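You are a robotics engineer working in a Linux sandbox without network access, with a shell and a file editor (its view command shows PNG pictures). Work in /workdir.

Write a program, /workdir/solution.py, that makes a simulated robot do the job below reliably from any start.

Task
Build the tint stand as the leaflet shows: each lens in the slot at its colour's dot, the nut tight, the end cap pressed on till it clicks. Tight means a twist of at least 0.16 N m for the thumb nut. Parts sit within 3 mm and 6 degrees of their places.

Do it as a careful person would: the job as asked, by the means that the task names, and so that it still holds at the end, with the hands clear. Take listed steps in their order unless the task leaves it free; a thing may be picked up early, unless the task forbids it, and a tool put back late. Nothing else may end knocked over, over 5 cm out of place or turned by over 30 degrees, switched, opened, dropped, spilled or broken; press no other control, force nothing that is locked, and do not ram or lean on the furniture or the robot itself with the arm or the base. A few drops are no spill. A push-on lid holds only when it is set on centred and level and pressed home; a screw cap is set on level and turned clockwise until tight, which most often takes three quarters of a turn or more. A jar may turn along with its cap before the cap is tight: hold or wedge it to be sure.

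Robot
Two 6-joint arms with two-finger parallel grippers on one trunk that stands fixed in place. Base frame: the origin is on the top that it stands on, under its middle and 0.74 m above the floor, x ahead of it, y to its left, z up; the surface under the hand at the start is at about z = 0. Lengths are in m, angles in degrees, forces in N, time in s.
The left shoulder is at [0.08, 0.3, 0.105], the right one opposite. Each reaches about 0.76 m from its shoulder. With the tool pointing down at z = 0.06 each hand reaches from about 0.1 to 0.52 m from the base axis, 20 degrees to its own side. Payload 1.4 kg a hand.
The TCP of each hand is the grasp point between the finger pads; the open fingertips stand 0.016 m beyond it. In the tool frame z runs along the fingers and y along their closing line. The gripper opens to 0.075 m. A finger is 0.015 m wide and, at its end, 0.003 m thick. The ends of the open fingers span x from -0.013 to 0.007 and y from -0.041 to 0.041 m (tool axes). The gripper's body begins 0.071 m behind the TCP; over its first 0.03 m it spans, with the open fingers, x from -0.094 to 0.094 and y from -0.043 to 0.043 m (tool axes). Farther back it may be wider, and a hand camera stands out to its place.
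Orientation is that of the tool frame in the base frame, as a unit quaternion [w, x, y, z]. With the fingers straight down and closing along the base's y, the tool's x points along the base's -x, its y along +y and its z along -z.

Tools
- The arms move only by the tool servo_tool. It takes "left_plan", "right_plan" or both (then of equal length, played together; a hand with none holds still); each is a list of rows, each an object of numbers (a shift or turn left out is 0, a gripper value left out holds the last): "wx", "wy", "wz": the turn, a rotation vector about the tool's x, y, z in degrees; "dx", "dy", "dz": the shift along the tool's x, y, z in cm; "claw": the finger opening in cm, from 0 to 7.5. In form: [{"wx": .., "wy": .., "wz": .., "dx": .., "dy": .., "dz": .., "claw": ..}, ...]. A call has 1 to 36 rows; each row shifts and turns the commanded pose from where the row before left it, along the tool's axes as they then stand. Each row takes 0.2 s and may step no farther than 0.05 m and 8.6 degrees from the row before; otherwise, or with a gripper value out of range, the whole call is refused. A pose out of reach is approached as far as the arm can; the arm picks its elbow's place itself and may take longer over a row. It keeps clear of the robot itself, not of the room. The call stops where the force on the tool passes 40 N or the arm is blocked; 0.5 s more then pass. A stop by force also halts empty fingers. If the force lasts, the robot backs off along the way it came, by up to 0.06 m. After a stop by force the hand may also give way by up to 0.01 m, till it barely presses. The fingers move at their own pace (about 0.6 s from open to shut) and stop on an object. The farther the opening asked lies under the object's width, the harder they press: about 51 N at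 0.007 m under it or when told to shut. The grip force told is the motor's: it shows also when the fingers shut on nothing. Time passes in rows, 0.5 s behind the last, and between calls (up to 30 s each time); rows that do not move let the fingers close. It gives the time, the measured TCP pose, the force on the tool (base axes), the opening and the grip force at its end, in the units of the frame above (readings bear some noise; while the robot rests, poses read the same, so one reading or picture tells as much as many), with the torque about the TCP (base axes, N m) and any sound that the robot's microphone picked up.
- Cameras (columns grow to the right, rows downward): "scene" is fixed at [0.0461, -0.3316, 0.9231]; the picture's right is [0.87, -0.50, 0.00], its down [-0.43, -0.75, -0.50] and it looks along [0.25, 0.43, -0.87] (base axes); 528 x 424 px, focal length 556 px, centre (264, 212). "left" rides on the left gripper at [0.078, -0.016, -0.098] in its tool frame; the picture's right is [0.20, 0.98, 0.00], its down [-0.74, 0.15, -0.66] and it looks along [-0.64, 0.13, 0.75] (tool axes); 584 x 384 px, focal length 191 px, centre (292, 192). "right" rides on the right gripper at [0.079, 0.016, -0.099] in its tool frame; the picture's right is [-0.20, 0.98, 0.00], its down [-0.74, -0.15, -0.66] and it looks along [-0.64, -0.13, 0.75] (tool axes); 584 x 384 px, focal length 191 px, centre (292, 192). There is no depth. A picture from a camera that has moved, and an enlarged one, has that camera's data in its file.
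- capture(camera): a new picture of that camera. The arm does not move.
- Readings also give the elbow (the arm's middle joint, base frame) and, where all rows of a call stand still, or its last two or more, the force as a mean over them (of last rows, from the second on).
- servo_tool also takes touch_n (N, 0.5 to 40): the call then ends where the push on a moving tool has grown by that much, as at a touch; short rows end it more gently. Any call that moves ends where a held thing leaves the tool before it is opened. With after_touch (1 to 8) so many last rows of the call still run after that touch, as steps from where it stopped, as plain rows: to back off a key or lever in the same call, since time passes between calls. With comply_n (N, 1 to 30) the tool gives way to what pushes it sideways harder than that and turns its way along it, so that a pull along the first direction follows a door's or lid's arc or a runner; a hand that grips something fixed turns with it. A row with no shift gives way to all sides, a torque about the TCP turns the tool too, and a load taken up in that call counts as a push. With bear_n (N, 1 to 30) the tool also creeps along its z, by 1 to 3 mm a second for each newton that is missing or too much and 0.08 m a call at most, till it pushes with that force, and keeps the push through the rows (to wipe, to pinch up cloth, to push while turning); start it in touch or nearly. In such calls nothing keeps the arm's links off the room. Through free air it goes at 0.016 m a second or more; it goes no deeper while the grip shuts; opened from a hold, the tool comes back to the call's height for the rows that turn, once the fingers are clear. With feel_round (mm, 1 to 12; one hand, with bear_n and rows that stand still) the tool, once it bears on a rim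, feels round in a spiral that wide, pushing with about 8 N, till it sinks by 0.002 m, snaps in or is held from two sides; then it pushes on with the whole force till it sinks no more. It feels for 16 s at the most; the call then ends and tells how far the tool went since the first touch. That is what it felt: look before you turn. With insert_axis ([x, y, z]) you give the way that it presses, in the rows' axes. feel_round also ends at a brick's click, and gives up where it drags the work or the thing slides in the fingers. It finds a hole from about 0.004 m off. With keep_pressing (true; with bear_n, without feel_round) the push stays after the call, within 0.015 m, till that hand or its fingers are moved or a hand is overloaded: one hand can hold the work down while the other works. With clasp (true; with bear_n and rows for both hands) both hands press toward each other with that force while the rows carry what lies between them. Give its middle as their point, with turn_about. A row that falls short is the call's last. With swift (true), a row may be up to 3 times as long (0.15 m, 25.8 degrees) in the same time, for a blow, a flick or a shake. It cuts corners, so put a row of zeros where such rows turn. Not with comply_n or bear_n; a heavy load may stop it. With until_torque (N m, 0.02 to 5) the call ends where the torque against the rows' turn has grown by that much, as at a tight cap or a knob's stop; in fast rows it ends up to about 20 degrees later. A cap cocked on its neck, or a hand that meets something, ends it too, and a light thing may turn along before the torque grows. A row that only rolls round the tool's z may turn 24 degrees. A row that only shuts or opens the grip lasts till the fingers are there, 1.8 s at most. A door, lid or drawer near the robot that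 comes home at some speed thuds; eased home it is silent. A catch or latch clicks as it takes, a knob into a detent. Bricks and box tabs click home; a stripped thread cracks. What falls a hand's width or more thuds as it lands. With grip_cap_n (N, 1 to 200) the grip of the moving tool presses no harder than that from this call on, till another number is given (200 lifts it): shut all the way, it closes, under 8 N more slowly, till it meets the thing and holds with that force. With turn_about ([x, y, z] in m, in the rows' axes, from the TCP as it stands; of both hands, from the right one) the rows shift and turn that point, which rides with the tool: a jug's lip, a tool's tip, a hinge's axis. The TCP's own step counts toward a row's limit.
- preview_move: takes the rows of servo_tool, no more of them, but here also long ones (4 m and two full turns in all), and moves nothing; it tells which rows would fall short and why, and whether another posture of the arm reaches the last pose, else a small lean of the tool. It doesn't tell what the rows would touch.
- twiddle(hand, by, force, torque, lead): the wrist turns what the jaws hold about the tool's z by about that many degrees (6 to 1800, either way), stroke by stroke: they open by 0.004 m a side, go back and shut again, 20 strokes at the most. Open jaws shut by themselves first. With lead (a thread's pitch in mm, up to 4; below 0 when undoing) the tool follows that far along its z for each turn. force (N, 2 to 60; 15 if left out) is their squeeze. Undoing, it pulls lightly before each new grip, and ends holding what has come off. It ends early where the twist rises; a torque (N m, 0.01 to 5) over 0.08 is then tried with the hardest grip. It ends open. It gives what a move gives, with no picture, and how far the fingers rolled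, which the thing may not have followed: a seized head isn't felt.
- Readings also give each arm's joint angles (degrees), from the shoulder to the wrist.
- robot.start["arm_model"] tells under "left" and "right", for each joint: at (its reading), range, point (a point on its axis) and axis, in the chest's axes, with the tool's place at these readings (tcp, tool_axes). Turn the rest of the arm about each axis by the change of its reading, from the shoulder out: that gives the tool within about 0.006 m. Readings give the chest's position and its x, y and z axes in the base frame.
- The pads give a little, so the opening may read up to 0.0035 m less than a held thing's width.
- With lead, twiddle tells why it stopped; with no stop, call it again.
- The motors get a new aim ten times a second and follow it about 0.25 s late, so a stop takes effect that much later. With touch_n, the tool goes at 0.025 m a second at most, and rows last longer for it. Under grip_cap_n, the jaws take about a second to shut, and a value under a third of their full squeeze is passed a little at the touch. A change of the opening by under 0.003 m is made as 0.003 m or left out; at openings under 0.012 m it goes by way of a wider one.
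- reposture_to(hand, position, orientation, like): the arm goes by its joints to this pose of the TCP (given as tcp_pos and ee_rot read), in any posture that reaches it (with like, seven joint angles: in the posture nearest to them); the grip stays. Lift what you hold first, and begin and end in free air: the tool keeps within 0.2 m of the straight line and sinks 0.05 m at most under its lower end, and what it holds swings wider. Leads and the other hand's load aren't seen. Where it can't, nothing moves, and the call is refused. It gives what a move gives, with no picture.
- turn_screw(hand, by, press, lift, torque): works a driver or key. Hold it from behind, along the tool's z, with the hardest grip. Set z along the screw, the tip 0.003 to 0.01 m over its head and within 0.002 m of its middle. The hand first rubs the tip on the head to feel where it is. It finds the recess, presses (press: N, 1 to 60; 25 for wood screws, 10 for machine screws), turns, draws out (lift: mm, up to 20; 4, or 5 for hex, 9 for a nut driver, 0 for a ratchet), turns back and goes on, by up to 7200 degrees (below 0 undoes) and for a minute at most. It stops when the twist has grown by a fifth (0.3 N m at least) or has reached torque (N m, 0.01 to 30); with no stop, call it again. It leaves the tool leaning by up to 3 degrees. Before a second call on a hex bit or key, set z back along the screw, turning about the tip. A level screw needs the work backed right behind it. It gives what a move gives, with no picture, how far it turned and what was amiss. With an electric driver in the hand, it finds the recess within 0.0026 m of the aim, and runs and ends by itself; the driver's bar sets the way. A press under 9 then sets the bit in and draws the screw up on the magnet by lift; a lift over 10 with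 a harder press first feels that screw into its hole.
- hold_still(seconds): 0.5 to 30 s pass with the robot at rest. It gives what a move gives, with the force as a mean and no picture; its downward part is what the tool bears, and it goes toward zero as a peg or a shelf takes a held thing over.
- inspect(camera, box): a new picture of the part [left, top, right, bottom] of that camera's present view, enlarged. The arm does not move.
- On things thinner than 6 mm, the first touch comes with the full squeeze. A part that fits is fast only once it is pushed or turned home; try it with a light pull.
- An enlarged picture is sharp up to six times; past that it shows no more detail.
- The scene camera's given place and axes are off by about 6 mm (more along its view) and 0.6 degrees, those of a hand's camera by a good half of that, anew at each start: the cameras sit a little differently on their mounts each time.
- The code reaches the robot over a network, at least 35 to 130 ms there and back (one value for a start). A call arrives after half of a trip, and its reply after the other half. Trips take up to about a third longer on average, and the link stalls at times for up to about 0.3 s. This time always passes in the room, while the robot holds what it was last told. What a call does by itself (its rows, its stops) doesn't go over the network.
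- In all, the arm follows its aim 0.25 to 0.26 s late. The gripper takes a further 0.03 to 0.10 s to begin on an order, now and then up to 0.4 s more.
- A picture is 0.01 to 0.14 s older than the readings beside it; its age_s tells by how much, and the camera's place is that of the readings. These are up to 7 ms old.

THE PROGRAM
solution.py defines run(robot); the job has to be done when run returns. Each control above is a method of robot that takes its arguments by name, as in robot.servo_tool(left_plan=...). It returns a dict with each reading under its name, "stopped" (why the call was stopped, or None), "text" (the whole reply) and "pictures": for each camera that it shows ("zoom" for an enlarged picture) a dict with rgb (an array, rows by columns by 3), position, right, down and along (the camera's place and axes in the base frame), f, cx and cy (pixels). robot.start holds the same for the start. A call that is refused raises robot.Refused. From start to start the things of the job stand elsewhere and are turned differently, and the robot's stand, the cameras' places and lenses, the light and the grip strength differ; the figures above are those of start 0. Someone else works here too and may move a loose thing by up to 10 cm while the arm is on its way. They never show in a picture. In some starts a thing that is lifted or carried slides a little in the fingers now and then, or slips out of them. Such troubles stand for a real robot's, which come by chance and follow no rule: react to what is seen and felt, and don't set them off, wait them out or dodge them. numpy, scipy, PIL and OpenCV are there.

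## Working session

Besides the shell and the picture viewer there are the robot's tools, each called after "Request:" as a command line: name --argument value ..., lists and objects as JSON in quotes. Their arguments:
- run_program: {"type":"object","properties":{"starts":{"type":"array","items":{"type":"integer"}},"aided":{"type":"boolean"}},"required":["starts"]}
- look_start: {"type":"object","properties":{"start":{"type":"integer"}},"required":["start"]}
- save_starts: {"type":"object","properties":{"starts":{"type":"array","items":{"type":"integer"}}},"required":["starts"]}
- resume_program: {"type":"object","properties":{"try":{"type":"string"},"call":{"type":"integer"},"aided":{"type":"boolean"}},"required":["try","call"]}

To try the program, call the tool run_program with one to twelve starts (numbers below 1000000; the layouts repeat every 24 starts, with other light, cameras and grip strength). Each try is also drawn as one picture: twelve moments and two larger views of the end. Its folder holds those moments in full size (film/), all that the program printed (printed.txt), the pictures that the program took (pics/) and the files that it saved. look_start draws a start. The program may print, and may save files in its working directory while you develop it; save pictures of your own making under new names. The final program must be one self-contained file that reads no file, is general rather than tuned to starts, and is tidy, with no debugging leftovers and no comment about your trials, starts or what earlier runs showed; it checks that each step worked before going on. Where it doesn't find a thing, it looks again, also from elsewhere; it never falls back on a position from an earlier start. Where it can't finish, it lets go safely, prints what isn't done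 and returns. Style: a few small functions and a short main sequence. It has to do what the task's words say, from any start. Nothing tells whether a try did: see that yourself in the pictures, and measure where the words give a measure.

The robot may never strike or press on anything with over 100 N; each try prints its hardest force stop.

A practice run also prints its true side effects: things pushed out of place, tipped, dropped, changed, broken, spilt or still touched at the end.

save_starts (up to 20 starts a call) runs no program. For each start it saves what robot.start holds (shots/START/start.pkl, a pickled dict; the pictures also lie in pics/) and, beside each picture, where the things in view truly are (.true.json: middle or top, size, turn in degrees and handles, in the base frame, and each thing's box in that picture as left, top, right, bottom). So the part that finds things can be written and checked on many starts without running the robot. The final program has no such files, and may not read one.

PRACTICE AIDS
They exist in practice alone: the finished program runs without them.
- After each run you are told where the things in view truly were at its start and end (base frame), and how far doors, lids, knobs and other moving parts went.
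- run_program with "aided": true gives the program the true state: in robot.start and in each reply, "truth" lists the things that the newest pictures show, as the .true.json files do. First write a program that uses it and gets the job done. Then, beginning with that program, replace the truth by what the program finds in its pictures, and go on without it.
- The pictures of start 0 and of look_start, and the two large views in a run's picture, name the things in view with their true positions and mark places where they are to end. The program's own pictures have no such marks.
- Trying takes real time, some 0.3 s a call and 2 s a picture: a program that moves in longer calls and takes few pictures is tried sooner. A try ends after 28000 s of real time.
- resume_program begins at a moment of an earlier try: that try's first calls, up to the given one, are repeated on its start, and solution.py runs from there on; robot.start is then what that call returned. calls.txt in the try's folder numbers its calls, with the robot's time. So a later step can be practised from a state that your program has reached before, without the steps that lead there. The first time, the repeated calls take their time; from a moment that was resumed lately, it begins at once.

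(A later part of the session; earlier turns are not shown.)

View /workdir/pics/m2.png

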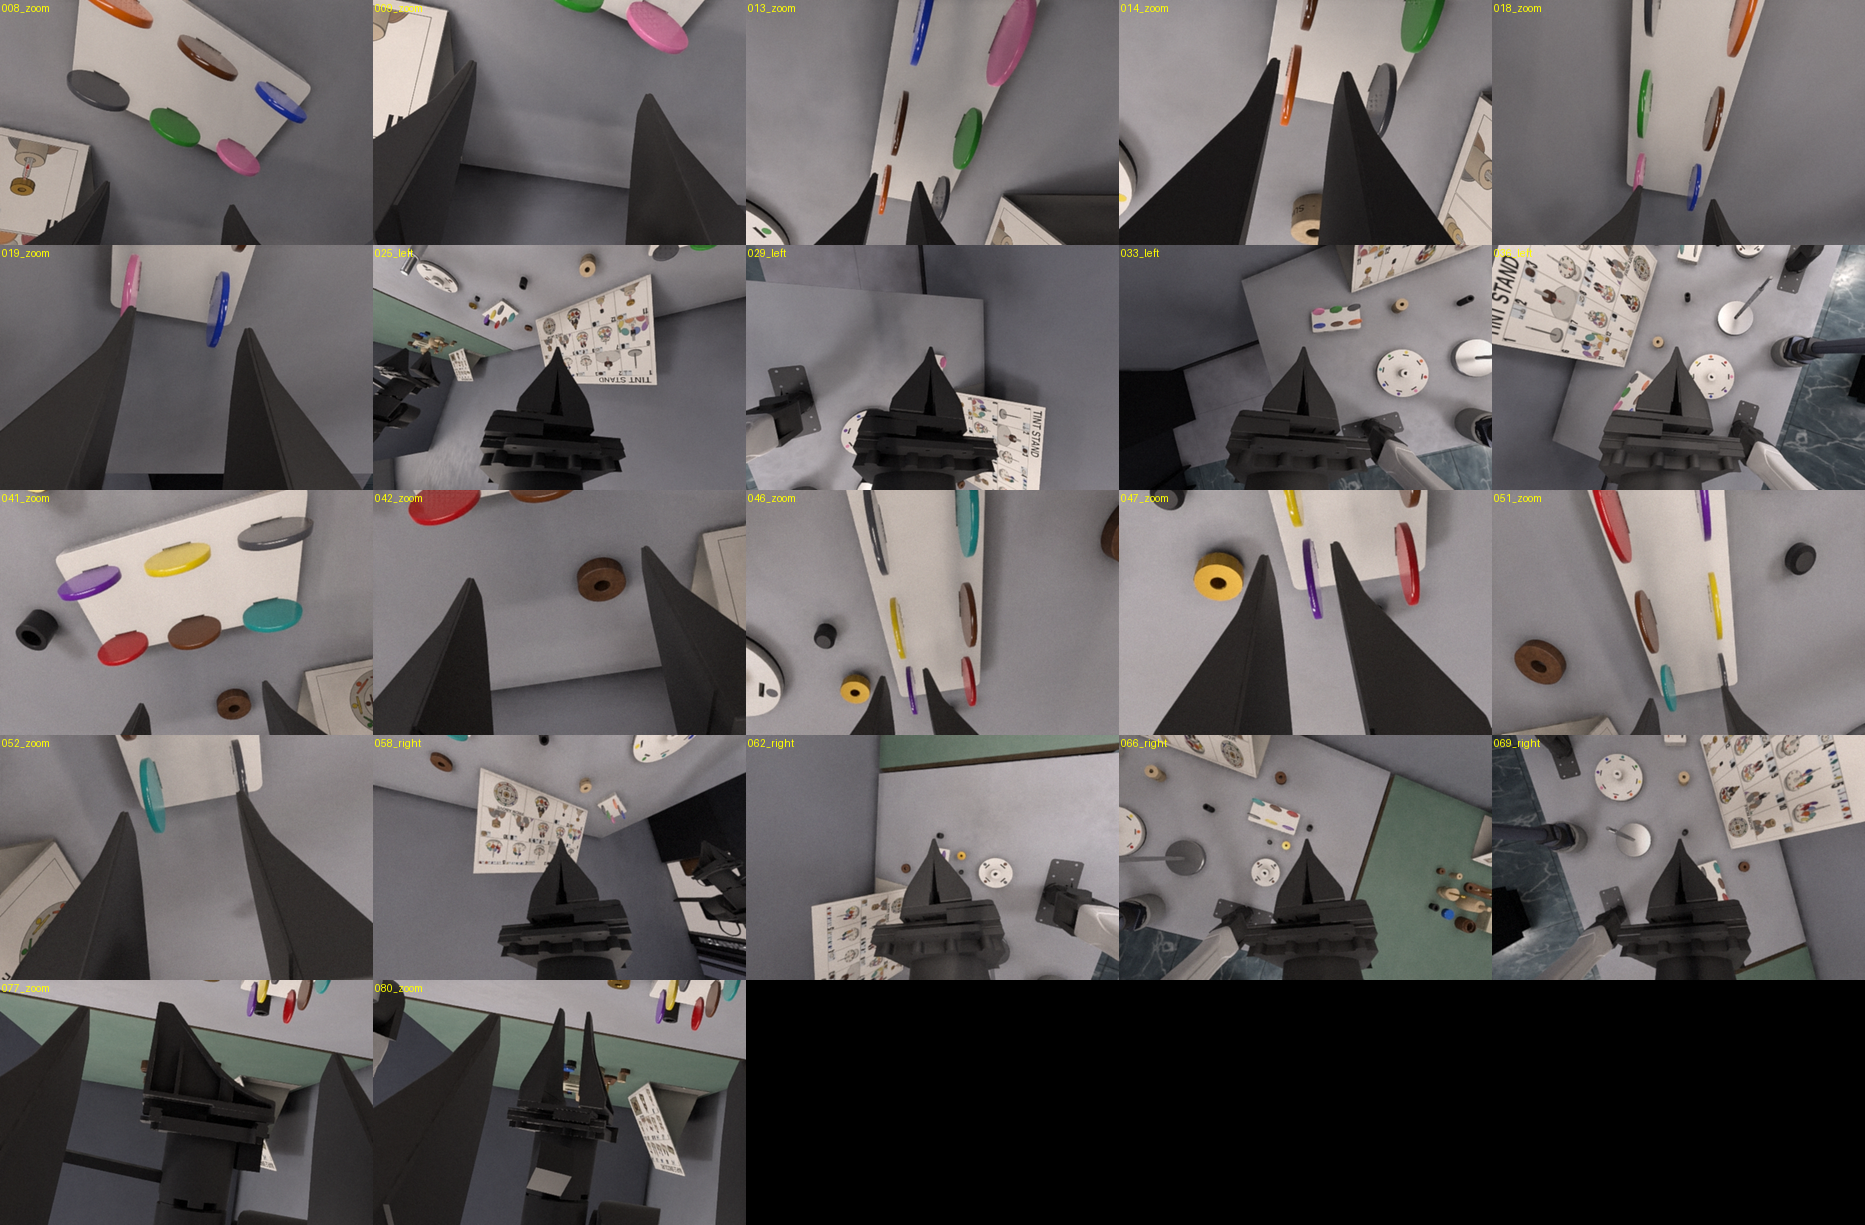

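```bash
cd /workdir; ls; ls dev runs | head -100
```

```text
dev
mont.py
pics
runs
shots
solution.py
start0
dev:
__pycache__
cal1.pkl
cal1.py
cal2.py
dims.py
exp.py
exp2.py
gen1.py
kin.py
mot.py
poses1.pkl
sv.py
vis.py

runs:
002_start1
003_start1
004_start0
005_start0
006_start9
007_start11
008_start11
009_start11
010_start11
011_start0
011_start2
011_start8
011_start9
012_start11
013_start1
014_start11
015_start11
016_start11
017_start11
018_start11
019_start11
020_start11
021_start11
022_start11
023_start11
024_start11
024_start3
025_start11
025_start3
026_start11
027_start11
028_start11
029_start11
030_start11
```

```bash
cd /workdir; cat dev/kin.py dev/mot.py dev/vis.py
```

```text
import numpy as np
from scipy.spatial.transform import Rotation as Rot
rad=np.radians; deg=np.degrees
def unit(v): v=np.asarray(v,float); return v/np.linalg.norm(v)
def rotv(w):
    w=np.asarray(w,float); a=np.linalg.norm(w)
    if a<1e-12: return np.eye(3)
    x,y,z=w/a; K=np.array([[0,-z,y],[z,0,-x],[-y,x,0]])
    return np.eye(3)+np.sin(a)*K+(1-np.cos(a))*K@K
def logr(R): return Rot.from_matrix(R).as_rotvec()
def pose(R=None,p=(0,0,0)):
    T=np.eye(4); T[:3,3]=p
    if R is not None: T[:3,:3]=R
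    return T
def inv(T): return pose(T[:3,:3].T,-T[:3,:3].T@T[:3,3])
def rx(a): return rotv([rad(a),0,0])
def ry(a): return rotv([0,rad(a),0])
def rz(a): return rotv([0,0,rad(a)])
def grip_rot(az,tilt,side=0):
    """camera side looks along azimuth az; tilt>0 raises the camera (fingers point to az+180)"""
    return rz(az)@ry(180+tilt)@rx(side)
def read_pose(r,h):
    w,x,y,z=r[h+'_ee_rot']
    return pose(Rot.from_quat([x,y,z,w]).as_matrix(),r[h+'_tcp_pos'])
def cam_pose(p):
    R=np.c_[p['right'],p['down'],p['along']]
    u,_,v=np.linalg.svd(R)
    return pose(u@v,p['position'])
# canonical arm: joints q1 (yaw, + left), q2,q3,q4 pitch, q5, q6
L2=0.264; L3=0.25224; L4=0.074; TOOL=np.array([0.044,0,0.1667])
TOOL=np.array([0.044,0,0.1662])
SIDE={'left':1,'right':-1}
LO=np.array([-148,-88,2,-88,-88,-118.]); HI=np.array([148,118,175,88,88,118.])
FLIP=ry(180)
def base(h): return np.array([0.06,0.3*SIDE[h],0.105])
def joints(r,h):
    a=r[h+'_joint angles']; s=SIDE[h]
    return np.array([-s*a[0],a[1],a[3],a[4],s*(a[5]-90),s*a[6]])
def chain(h,q):
    R1=rz(q[0]); sh=base(h)+R1@[0.02,0,0]
    el=sh+R1@ry(q[1])@[0,0,0.264]
    j4=el+R1@ry(q[1]+q[2]-90)@[0.245,0,0.06]
    R4=R1@ry(q[1]+q[2]+q[3]-180); wc=j4+R4@[0,0,-0.074]
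    R5=R4@rx(q[4]); R=R5@rz(q[5])@FLIP
    pts=np.array([base(h),sh,el,j4,wc,wc]); ax=np.array([[0,0,1],R1[:,1],R1[:,1],R1[:,1],R4[:,0],R5[:,2]])
    return pose(R,wc+R@TOOL),pts,ax
def fk(h,q): return chain(h,q)[0]
def ik(h,T):
    wc=T[:3,3]-T[:3,:3]@TOOL-base(h)
    q1=deg(np.arctan2(wc[1],wc[0]))
    M=rz(-q1)@T[:3,:3]@FLIP
    q5=deg(np.arcsin(np.clip(-M[1,2],-1,1))); a=np.arctan2(M[0,2],M[2,2]); q6=deg(np.arctan2(M[1,0],M[1,1]))
    x=np.hypot(wc[0],wc[1])-0.02+0.074*np.sin(a); z=wc[2]+0.074*np.cos(a)
    d=np.hypot(x,z); l3=np.hypot(0.245,0.06)
    c=(d*d-0.264**2-l3**2)/(2*0.264*l3)
    if abs(c)>1: return None
    b=np.arccos(c)
    q2=deg(np.arctan2(x,z)-np.arctan2(l3*np.sin(b),0.264+l3*np.cos(b)))
    q3=deg(b+np.arctan2(0.06,0.245))
    return np.array([q1,q2,q3,deg(a)+180-q2-q3,q5,q6])
def margin(q): return -99 if q is None else min((q-LO).min(),(HI-q).min())
def tool_rot(az,tilt,side=0):
    """tilt>0 raises the camera; az=0: camera toward the robot"""
    return rz(az)@ry(tilt)@rx(side)@FLIP
CAM={'left':pose(rotv(rad([-34.35,-27.98,74.70])),[0.0788,-0.016,-0.0995]),'right':pose(rotv(rad([-29.52,-36.25,96.84])),[0.0788,0.016,-0.0995])}
def gravity(h,q):
    T,P,A=chain(h,q)
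    pts=[(P[1]+P[2])/2,(P[2]+P[3])/2,P[3],P[4],T[:3,:3]@[-0.04,0,-0.085]+T[:3,3]]; m=[1.4,1.0,0.45,0.4,0.7]; first=[1,2,3,4,5]
    return np.array([sum(np.cross(p-P[j],[0,0,-9.81*w])@A[j] for p,w,f in zip(pts,m,first) if f>=j) for j in range(6)])
from kin import *
import pickle
np.set_printoptions(precision=4,suppress=True,linewidth=170)
class Bot:
    def __init__(s,robot):
        s.robot=robot; s.r=robot.start; s.log=[]
        s.cmd={h:read_pose(s.r,h) for h in SIDE}
    def T(s,h): return read_pose(s.r,h)
    def q(s,h): return joints(s.r,h)
    def rows(s,h,poses,claw=None):
        out=[];T=s.cmd[h]
        for P in poses:
            D=inv(T)@P; w=deg(logr(D[:3,:3])); d=D[:3,3]*100
            row=dict(zip(['wx','wy','wz','dx','dy','dz'],map(float,np.r_[w,d])))
            if claw is not None: row['claw']=claw*100
            out.append(row);T=P
        return out
    def play(s,h,poses,claw=None,**kw):
        for i in range(0,len(poses),36):
            part=poses[i:i+36]
            s.r=s.robot.servo_tool(**{h+'_plan':s.rows(h,part,claw)},**kw)
            if s.r['stopped'] or 'out of reach' in s.r['text']:
                print('  STOP',s.r['stopped'],[l for l in s.r['text'].split('\n') if 'reach' in l])
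                s.cmd[h]=s.T(h)
                if 'limit' in str(s.r['stopped']) or 'blocked' in str(s.r['stopped']): raise RuntimeError('hit')
                return False
            s.cmd[h]=part[-1]
        return True
    def line(s,h,T,step=0.04,turn=8,**kw):
        A=s.cmd[h]; w=logr(A[:3,:3].T@T[:3,:3]); d=T[:3,3]-A[:3,3]
        n=max(1,int(np.ceil(max(np.linalg.norm(d)/step,deg(np.linalg.norm(w))/turn))))
        return s.play(h,[pose(A[:3,:3]@rotv(w*k/n),A[:3,3]+d*k/n) for k in range(1,n+1)],**kw)
    def jmove(s,h,T,**kw):
        a=ik(h,s.cmd[h]);b=ik(h,T)
        assert margin(b)>0,(b,)
        n=1
        while True:
            P=[s.cmd[h]]+[fk(h,a+(b-a)*k/n) for k in range(1,n+1)]
            if all(np.linalg.norm(x[:3,3]-y[:3,3])<0.045 and deg(np.linalg.norm(logr(x[:3,:3].T@y[:3,:3])))<8.3 for x,y in zip(P,P[1:])): break
            n+=1
        return s.play(h,P[1:],**kw)
    def grip(s,h,w,**kw):
        s.r=s.robot.servo_tool(**{h+'_plan':[{'claw':w*100}]},**kw); return s.r[h+'_grip_width']
    def pic(s,cam,box=None,tag=''):
        r=s.robot.capture(camera=cam) if box is None else s.robot.inspect(camera=cam,box=[float(b) for b in box])
        p=next(iter(r['pictures'].values()))
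        p=dict(p,tag=tag,cam=cam,r={k:v for k,v in s.r.items() if k not in('pictures','text','arm_model')},cmd=dict(s.cmd),truth=r.get('truth'))
        s.log.append(p); return p
    def save(s): pickle.dump(s.log,open('log.pkl','wb'))
def proj(p,X):
    d=(np.asarray(X)-p['position'])@np.c_[p['right'],p['down'],p['along']]
    return d[...,:2]/d[...,2:]*p['f']+[p['cx'],p['cy']]
def box_at(p,X,rad_m):
    u=proj(p,X); h=rad_m*p['f']/((np.asarray(X)-p['position'])@p['along'])
    H,W=p['rgb'].shape[:2]; w=h*W/H
    h=min(h,H/2); w=h*W/H; u=np.clip(u,[w,h],[W-w,H-h])
    return [max(0,u[0]-w),max(0,u[1]-h),min(W,u[0]+w),min(H,u[1]+h)]
def watchdog(sec):
    import threading,os,signal,sys
    def boom(*a): raise TimeoutError('watchdog')
    try: signal.signal(signal.SIGALRM,boom); signal.alarm(int(sec))
    except ValueError: print('no alarm')
    t=threading.Timer(sec+30,lambda:(sys.stdout.flush(),os._exit(3))); t.daemon=True; t.start()
def view(C):
    return dict(position=C[:3,3],right=C[:3,0],down=C[:3,1],along=C[:3,2],f=190.8,cx=292,cy=192,rgb=np.zeros((384,584)))
from kin import *
import cv2
def pix(p,Xc): return Xc[...,:2]/np.maximum(Xc[...,2:],1e-4)*p['f']+[p['cx']-0.5,p['cy']-0.5]
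def apply(T,X): return np.asarray(X)@T[:3,:3].T+T[:3,3]
def circle(r,z,n=48,c=(0,0),a0=0,a1=360):
    a=rad(a0+(a1-a0)*(np.arange(n)+0.5)/n)
    return np.c_[c[0]+r*np.cos(a),c[1]+r*np.sin(a),np.full(n,z),-np.sin(a),np.cos(a),np.zeros(n)]
def segment(A,B,n):
    A=np.array(A,float);B=np.array(B,float);t=(np.arange(n)+1)/(n+1)
    return np.c_[A+(B-A)*t[:,None],np.tile(unit(B-A),(n,1))]
def moved(T,E): return np.c_[apply(T,E[:,:3]),E[:,3:6]@T[:3,:3].T]
def image(p,blur=0.8):
    k=('img',blur)
    if k not in p: p[k]=cv2.GaussianBlur(p['rgb'].astype(np.float32),(0,0),blur)
    return p[k]
def sample(img,U):
    s=U.shape[:-1]; U=U.reshape(-1,2).astype(np.float32); n=len(U)
    U=np.r_[U,np.zeros((-n%512,2),np.float32)].reshape(-1,512,2)
    out=cv2.remap(img,U,None,cv2.INTER_LINEAR,borderMode=cv2.BORDER_REPLICATE)
    return out.reshape((-1,)+img.shape[2:])[:n].reshape(s+img.shape[2:])
def normals(p,Ec):
    u=pix(p,Ec[:,:3]); t=pix(p,Ec[:,:3]+1e-5*Ec[:,3:6])-u
    t/=np.linalg.norm(t,axis=1,keepdims=True)+1e-12
    return u,np.c_[t[:,1],-t[:,0]]
def find_edges(p,u,n,reach):
    s=np.arange(-reach-1,reach+1.01,0.5)
    t=np.c_[-n[:,1],n[:,0]]
    img=image(p)
    prof=sum(sample(img,u[:,None]+s[None,:,None]*n[:,None]+k*t[:,None]) for k in(-1,0,1))/3
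    g=np.linalg.norm(prof[:,2:]-prof[:,:-2],axis=2); s=s[1:-1]
    peak=(g[:,1:-1]>=g[:,:-2])&(g[:,1:-1]>g[:,2:])
    score=np.where(peak,np.sqrt(g[:,1:-1])*np.exp(-0.5*(s[1:-1]/reach)**2),0)
    j=score.argmax(1)+1; i=np.arange(len(u))
    a,b,c=g[i,j-1],g[i,j],g[i,j+1]
    d=s[j]+0.25*(a-c)/np.minimum(a-2*b+c,-1e-6)
    H,W=img.shape[:2]
    ok=(score.max(1)>0)&(u[:,0]>2)&(u[:,0]<W-3)&(u[:,1]>2)&(u[:,1]<H-3)
    return np.where(ok,d,0),np.where(ok,b,0)
def overlay(p,Ec,scale=2,col=(0,255,0),img=None):
    if img is None: img=cv2.resize(p['rgb'],None,fx=scale,fy=scale,interpolation=cv2.INTER_CUBIC)
    for u in pix(p,Ec[:,:3]):
        if np.all(abs(u)<5000): cv2.circle(img,tuple(((u+.5)*scale-.5).round().astype(int).tolist()),1,col,-1)
    return img
def sheet(imgs,n,path,sc=1):
    h=max(i.shape[0] for i in imgs);w=max(i.shape[1] for i in imgs)
    S=np.zeros((h*((len(imgs)+n-1)//n),w*n,3),np.uint8)
    for k,i in enumerate(imgs): S[h*(k//n):h*(k//n)+i.shape[0],w*(k%n):w*(k%n)+i.shape[1]]=i
    if sc!=1: S=cv2.resize(S,None,fx=sc,fy=sc,interpolation=cv2.INTER_AREA)
    cv2.imwrite(path,S[...,::-1])
```

```bash
cd /workdir; cat dev/exp.py dev/exp2.py dev/dims.py dev/cal2.py dev/sv.py; cat mont.py; ls runs/030_start11 runs/030_start11/pics
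```

```text
from mot import *
CAL={'left':dict(off=np.array([0.71,-0.67,-1.39,-2.27,-0.75,1.72]),sag=np.array([0,0.03,0.48,0.69,0,0]),cam=pose(rotv(rad([.04,.1,-.1])),[.0028,.0061,.0004]),w=np.array([.0069,.0003,.0003])),
 'right':dict(off=np.array([-0.06,-0.03,-1.81,0.43,0.27,-0.71]),sag=np.array([0,0.02,0.33,0.79,0,0]),cam=pose(rotv(rad([-.13,-.03,.11])),[-.00273,.0024,-.0032]),w=np.array([.0002,-.0004,.0007]))}
class X(Bot):
    def true(s,h,T=None):
        q=ik(h,s.T(h) if T is None else T); c=CAL[h]
        return pose(None,-c['w'])@fk(h,q+c['off']+c['sag']*gravity(h,q))
    def want(s,h,T):
        c=CAL[h]; q=ik(h,pose(None,c['w'])@T)
        return fk(h,q-c['off']-c['sag']*gravity(h,q))
    def go(s,h,T,**k): return s.jmove(h,s.want(h,T),**k)
    def lin(s,h,T,**k): return s.line(h,s.want(h,T),**k)
    def fine(s,h,T,n=3):
        for i in range(n):
            E=inv(s.true(h))@T
            if np.linalg.norm(E[:3,3])<0.0007: break
            s.line(h,s.cmd[h]@pose(rotv(0.7*logr(E[:3,:3])),0.8*E[:3,3]))
    def say(s,h,tag):
        extra=[l for l in s.r['text'].split('\n') if not l.startswith(('left_','right_','time','chest')) and 'joints allow' not in l]
        print(tag,'t',s.r['time'],'p',(s.true(h)[:3,3]*1000).round(1),'F',s.r[h+'_wrist_force'],'M',s.r[h+'_ft_torque'],'w',s.r[h+'_grip_width'],s.r[h+'_finger_force'],extra)
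    def look(s,h,X,r): return s.pic(h,box_at(view(s.true(h)@CAM[h]@CAL[h]['cam']),X,r))
    def tru(s,*names):
        for t in s.log[-1]['truth']:
            if any(n in t['name'] for n in names): print('   ',t['name'],t['centre'],t['yaw'],t['tilt'],t['foot_top_z'])
    def hold(s,t=0.6): s.r=s.robot.hold_still(seconds=t)
def az_of(h,p): return deg(np.arctan2(p[1]-base(h)[1],p[0]-base(h)[0]))
def up(T,dz): return pose(None,[0,0,dz])@T
def at(R,X,off=(0,0,0)): return pose(R,np.array(X)-R@np.array(off))
from exp import *
S=np.array([0.198,-0.064,0])
class Y(X):
    def lift(b):
        for h in SIDE:
            p=b.T(h)[:3,3]
            b.jmove(h,pose(tool_rot(az_of(h,p),-30),[p[0],p[1],0.28]))
            b.park(h)
    def park(b,h): b.jmove(h,fk(h,np.array([SIDE[h]*35,-12,86,84,0,0])))
    def pick(b,h,G,claw,cap=200,hov=0.06):
        b.go(h,pose(G[:3,:3]@ry(0),[G[0,3],G[1,3],0.16 if margin(ik(h,up(G,0.16-G[2,3])))>3 else 0.12]),claw=claw)
        b.lin(h,up(G,0.03)); b.fine(h,up(G,0.03)); b.lin(h,G,step=0.015); b.fine(h,G); b.grip(h,0,grip_cap_n=cap); b.say(h,'grip')
        b.lin(h,up(G,hov))
    def thing(b,name,near):
        c=[t for t in b.log[-1]['truth'] if name in t['name']]
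        return min(c,key=lambda t:np.linalg.norm(np.array(t['centre'][:2])-near[:2])) if c else None
    def show(b,h,name,X,r=0.05):
        b.look(h,X,r); t=b.thing(name,X); print('   ',name,t and (t['centre'],t['yaw'],t['tilt'],t['foot_top_z'])); return t
    def about(b,h,P,a,dz=0):
        return pose(None,P+[0,0,dz])@pose(rz(a))@pose(None,-P)@b.cmd[h]
    def feel(b,h,mm,n,rows=3,**k):
        ax=b.true(h)[:3,:3].T@[0,0,-1]; t=b.r['time']
        b.r=b.robot.servo_tool(**{h+'_plan':[{'dz':0}]*rows},bear_n=n,feel_round=mm,insert_axis=ax.tolist(),**k); b.say(h,'feel %.1fs'%(b.r['time']-t)); b.cmd[h]=b.T(h)
    def settle(b,h,T):
        A=b.cmd[h]; b.play(h,[pose(A[:3,:3]@rotv(logr(A[:3,:3].T@T[:3,:3])*k),A[:3,3]+(T-A)[:3,3]*k) for k in (.25,.5,.75,1,1,1,1,1)])
    def reach(b,h,Tr,n=4):
        qd=ik(h,Tr); out=[]
        for i in range(n):
            q=ik(h,b.T(h)); qc=ik(h,b.cmd[h]); e=qd-q
            E=inv(b.T(h))@Tr; out.append((round(np.linalg.norm(E[:3,3])*1000,1),round(deg(np.linalg.norm(logr(E[:3,:3]))),1)))
            if out[-1][0]<0.5 and out[-1][1]<0.4: break
            b.settle(h,fk(h,qc+e))
        print('    reach',[tuple(map(float,o)) for o in out])
def about_tab(H,v):
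    x,y,z,p,r=v; t=np.array([0,0,0.043])
    return H@pose(None,t+np.array([x,y,z])/1000)@pose(ry(-p)@rx(r))@pose(None,-t)
def ramp(H,keys):
    out=[]
    for (a,_),(c,n) in zip(keys,keys[1:]): out+=[about_tab(H,np.array(a)+(np.array(c)-a)*k/n) for k in range(1,n+1)]
    return out
def carry(b,h,name,P,da,claw,cap,hgt,zc):
    off=(-0.003,0,0.006); P=np.array(P); a=az_of(h,S)
    G=at(tool_rot(az_of(h,P)+da[0],-28),P,off); b.pick(h,G,claw,cap,0.09)
    b.go(h,at(tool_rot(az_of(h,P),-28),[min(P[0],0.35),P[1],0.25],off))
    G=at(tool_rot(a+da[1],-28),S+[0,0,0.199+0.006+P[2]],off)
    b.go(h,up(G,0.02)); b.lin(h,G)
    for i in range(2):
        b.settle(h,b.cmd[h]); t=b.show(h,name,S+[0,0,0.2+zc],0.015)
        if t and t['centre'][2]>0.19: b.settle(h,pose(None,np.r_[S[:2]-t['centre'][:2],0.203+zc-t['centre'][2]])@b.cmd[h])
    b.show(h,name,S+[0,0,0.2],0.02)
def drop(b,h,name,claw):
    b.line(h,up(b.cmd[h],-0.04),step=0.005); b.say(h,'down'); b.grip(h,claw); b.say(h,'open'); b.lin(h,pose(b.true(h)[:3,:3],S+[0,0,0.26]),step=0.02); b.show(h,name,S+[0,0,0.12],0.08)
from vis import *
from exp import CAL,gravity
import pickle,sys
from scipy.optimize import least_squares
np.set_printoptions(precision=2,suppress=True,linewidth=170)
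L=pickle.load(open('/workdir/runs/012_start11/log.pkl','rb'))
def truecam(p):
    h=p['cam'];c=CAL[h];q=ik(h,cam_pose(p)@inv(CAM[h]))
    return pose(None,-c['w'])@fk(h,q+c['off']+c['sag']*gravity(h,q))@CAM[h]@c['cam']
def cyl(d,eye,a0=None):
    r,h,ri,c=d; az=deg(np.arctan2(eye[1],eye[0])); dist=np.hypot(eye[0],eye[1])
    E=[circle(r-c,h,30),circle(ri,h,16)]
    if dist>0.04:
        a=deg(np.arccos(r/dist))
        E+=[circle(r,0,14,a0=az-a,a1=az+a)]+[segment(rz(az+s*a)@[r,0,0],rz(az+s*a)@[r,0,h-c],6) for s in(1,-1)]
    return np.vstack(E)
ims=[]
for name,X,d in [('cap',[0.335,-0.307],[.009,.018,.006,.003]),('nut',[0.342,-0.368],[.0143,.015,.0048,0]),('collar',[0.562,-0.278],[.02,.014,.0065,0]),('spacer',[0.379,-0.09],[.0105,.028,.0066,0]),('drum',[0.431,0.095],[.018,.026,.0066,0])]:
    P=[p for p in L if p['tag']==name]; Cs=[truecam(p) for p in P]; d=np.array(d); xy=np.tile(X,(len(P),1))*1.
    def E(x,i):
        T=pose(None,[x[3+2*i],x[4+2*i],0]); return moved(inv(Cs[i])@T,cyl([x[0],x[1],x[0]-d[3] if name=='cap' else x[2],d[3] if name!='cap' else x[2]/2],apply(inv(T),Cs[i][:3,3])))
    x=np.r_[d[:3],xy.ravel()]
    for k,r in enumerate([25,25,15,10,6,3,3]):
        F=[]
        for i,p in enumerate(P):
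            u,n=normals(p,E(x,i)); dd,g=find_edges(p,u,n,r); F.append((u+n*dd[:,None],n,np.minimum(g/4,1)))
        x0=x.copy()
        x=least_squares(lambda x:np.concatenate([w*((pix(p,E(x,i)[:,:3])-t)*n).sum(1) for i,(p,(t,n,w)) in enumerate(zip(P,F))]+[(x-x0)[:3]*(1e5 if k<2 else 1e2)]),x,loss='soft_l1',f_scale=r/6,x_scale=1e-3).x
    print(name,x*1000)
    ims+=[overlay(p,E(x,i),1)[40:340,140:440] for i,p in enumerate(P)]
# fingers: back-project silhouettes on plane x=0.006
for p in [p for p in L if p['tag']=='fingers']:
    h=p['cam'];C=CAM[h]@CAL[h]['cam']
    g=cv2.GaussianBlur(p['rgb'],(0,0),1).astype(float).max(2); m=(g<62).astype(np.uint8)
    k,lb,st,_=cv2.connectedComponentsWithStats(cv2.morphologyEx(m,cv2.MORPH_OPEN,np.ones((3,3))))
    for i in np.argsort(-st[1:,4])[:2]+1:
        cn=cv2.findContours((lb==i).astype(np.uint8),cv2.RETR_EXTERNAL,cv2.CHAIN_APPROX_NONE)[0][0]; u=cv2.approxPolyDP(cn,1.5,True)[:,0]+0.5
        dd=np.c_[(u-[p['cx'],p['cy']])/p['f'],np.ones(len(u))]@C[:3,:3].T; X=C[:3,3]+dd*((0.006-C[0,3])/dd[:,:1])
        print(h,p['r'][h+'_grip_width'],(X[:,1:]*1000).round(1).tolist())
sheet(ims,7,'/workdir/pics/m2.png',0.8)
from kin import *
import pickle
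from scipy.optimize import least_squares
np.set_printoptions(precision=2,suppress=True,linewidth=170)
R=pickle.load(open('cal1.pkl','rb'))
for h in SIDE:
    D=[r for r in R if r['h']==h]
    for r in D:
        r['q']=ik(h,r['read']@inv(CAM[h])); r['g']=gravity(h,r['q'])
        r['s']=np.tanh((ik(h,r['cmd'])-r['q'])/0.1)
    for i,r in enumerate(D): r['dir']=np.sign(r['q']-D[i-1]['q'])
    for mode in ['off','off+sag','off+sag+dir','off+sag+sgn','all']:
        def f(x,pr=True):
            out=[]
            for r in D:
                q=r['q']+x[:6]
                if mode!='off': q=q+x[6:12]*r['g']
                if 'dir' in mode or mode=='all': q=q+x[21:27]*r['dir']
                if 'sgn' in mode or mode=='all': q=q+x[27:33]*np.tanh(r['g']/0.05)
                C=fk(h,q)@CAM[h]@pose(rotv(rad(x[15:18])),x[12:15]/1000)
                E=inv(C)@pose(None,[x[18]/1000,x[19]/1000,x[20]/1000])@r['true']
                out+=[np.r_[E[:3,3]*1000,deg(logr(E[:3,:3]))*4]]
            if not pr: return np.array(out)
            return np.r_[np.ravel(out),x[:6]/4,x[6:12]/2,x[12:15]/6,x[15:18]/.7,x[18:21]/1,x[21:]/1]
        x=least_squares(f,np.zeros(33)).x
        e=f(x,False); print(h,mode,'rms',np.sqrt((e**2).mean(0))/[1,1,1,4,4,4],'\n   off',x[:6],'sag',x[6:12],'cam',x[12:18],'w',x[18:21],x[21:] if mode.count('+')!=1 and mode!='off' else '')
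print(D[0]['g'],D[0]['q'])
from mot import *
def survey_q(h):
    s=SIDE[h]
    return [np.array([s*a,b,c,d,s*e,s*f]) for a,b,c,d,e,f in [(-5,-12,86,84,35,-105),(50,-12,86,84,-35,105),(-5,-12,86,84,-35,105)]]
if __name__=='__main__':
    for h in SIDE:
        for q in survey_q(h):
            T=fk(h,q);C=T@CAM[h];print(h,T[:3,3],C[:3,3],C[:3,2],C[:3,1])
import sys,glob
from PIL import Image, ImageDraw
out=sys.argv[1]; n=int(sys.argv[2]); sc=float(sys.argv[3]); fs=sys.argv[4:]
ims=[Image.open(f).convert('RGB') for f in fs]
w=int(max(m.width for m in ims)*sc); h=int(max(m.height for m in ims)*sc)
W=Image.new('RGB',(w*n,h*((len(ims)+n-1)//n)))
for i,m in enumerate(ims):
    m=m.resize((int(m.width*sc),int(m.height*sc)),Image.LANCZOS)
    ImageDraw.Draw(m).text((2,2),fs[i].split('/')[-1][:-4],fill=(255,255,0))
    W.paste(m,(w*(i%n),h*(i//n)))
W.save(out)
runs/030_start11:
calls.txt
film
film.png
log.pkl
pics
printed.txt
solution.py

runs/030_start11/pics:
000_left.json
000_left.png
000_right.json
000_right.png
000_scene.json
000_scene.png
008_zoom.json
008_zoom.png
009_zoom.json
009_zoom.png
013_zoom.json
013_zoom.png
014_zoom.json
014_zoom.png
018_zoom.json
018_zoom.png
019_zoom.json
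019_zoom.png
025_left.json
025_left.png
029_left.json
029_left.png
033_left.json
033_left.png
036_left.json
036_left.png
041_zoom.json
041_zoom.png
042_zoom.json
042_zoom.png
046_zoom.json
046_zoom.png
047_zoom.json
047_zoom.png
051_zoom.json
051_zoom.png
052_zoom.json
052_zoom.png
058_right.json
058_right.png
062_right.json
062_right.png
066_right.json
066_right.png
069_right.json
069_right.png
077_zoom.json
077_zoom.png
080_zoom.json
080_zoom.png
```

View /workdir/start0/pics/000_scene.png

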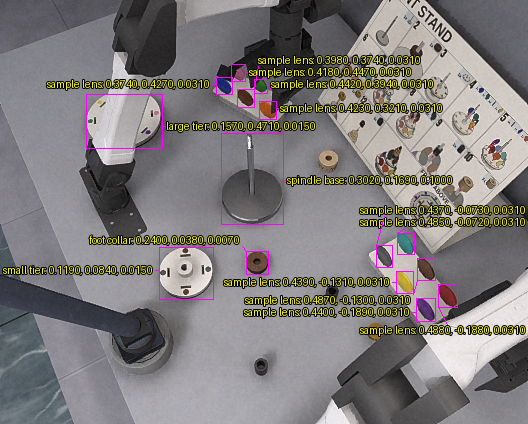

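```bash
cd /workdir; cat runs/030_start11/solution.py; python mont.py pics/m2.png 4 0.7 $(ls runs/030_start11/pics/*.png | grep -v 000_)
```

```text
import sys; sys.path.insert(0,'/workdir/dev')
from exp2 import *
from sv import survey_q
def run(robot):
    watchdog(550)
    b=Y(robot)
    def go(h,T,**k): b.go(h,T,**k); b.hold(0.5)
    def look(h,X,r,tag): b.look(h,np.array(X),r); b.log[-1]['tag']=tag
    try:
        b.lift()
        for h,C,a in [('left',[0.459,0.305,0.02],-103),('right',[0.423,-0.301,0.02],-90)]:
            C=np.array(C)
            go(h,pose(tool_rot(0,-10),C+[0.03,0,0.1]),claw=0.07); look(h,C,0.09,'rack'); look(h,apply1(b.true(h),[0,0,-0.01]),0.045,'fingers')
            go(h,pose(tool_rot(a,-5),C+[-0.024,0,0.09]),claw=0.02); look(h,C,0.09,'rack'); look(h,apply1(b.true(h),[0,0,-0.01]),0.035,'fingers')
            go(h,pose(tool_rot(a+180,-5),C+[0.0,0.03,0.09]),claw=0.04); look(h,C,0.09,'rack'); look(h,apply1(b.true(h),[0,0,-0.01]),0.04,'fingers')
            go(h,pose(tool_rot(0,-30),[0.36,C[1],0.28]),claw=0)
            go(h,pose(tool_rot(-SIDE[h]*45,-35),[0.32,C[1]*0.4,0.3])); b.pic(h,tag='leaflet')
            for q in survey_q(h): b.jmove(h,fk(h,q)); b.hold(0.5); b.pic(h,tag='survey')
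            b.park(h)
        go('right',pose(tool_rot(0,0),[0.3,-0.19,0.13]),claw=0.02)
        go('left',pose(tool_rot(-90,-45),[0.32,0.04,0.2]),claw=0.075); look('left',[0.33,-0.19,0.19],0.1,'side')
        go('right',pose(tool_rot(-80,0),[0.3,-0.19,0.13])); look('left',[0.3,-0.19,0.19],0.1,'front')
    finally: b.save()
def apply1(T,X): return T[:3,:3]@X+T[:3,3]
```

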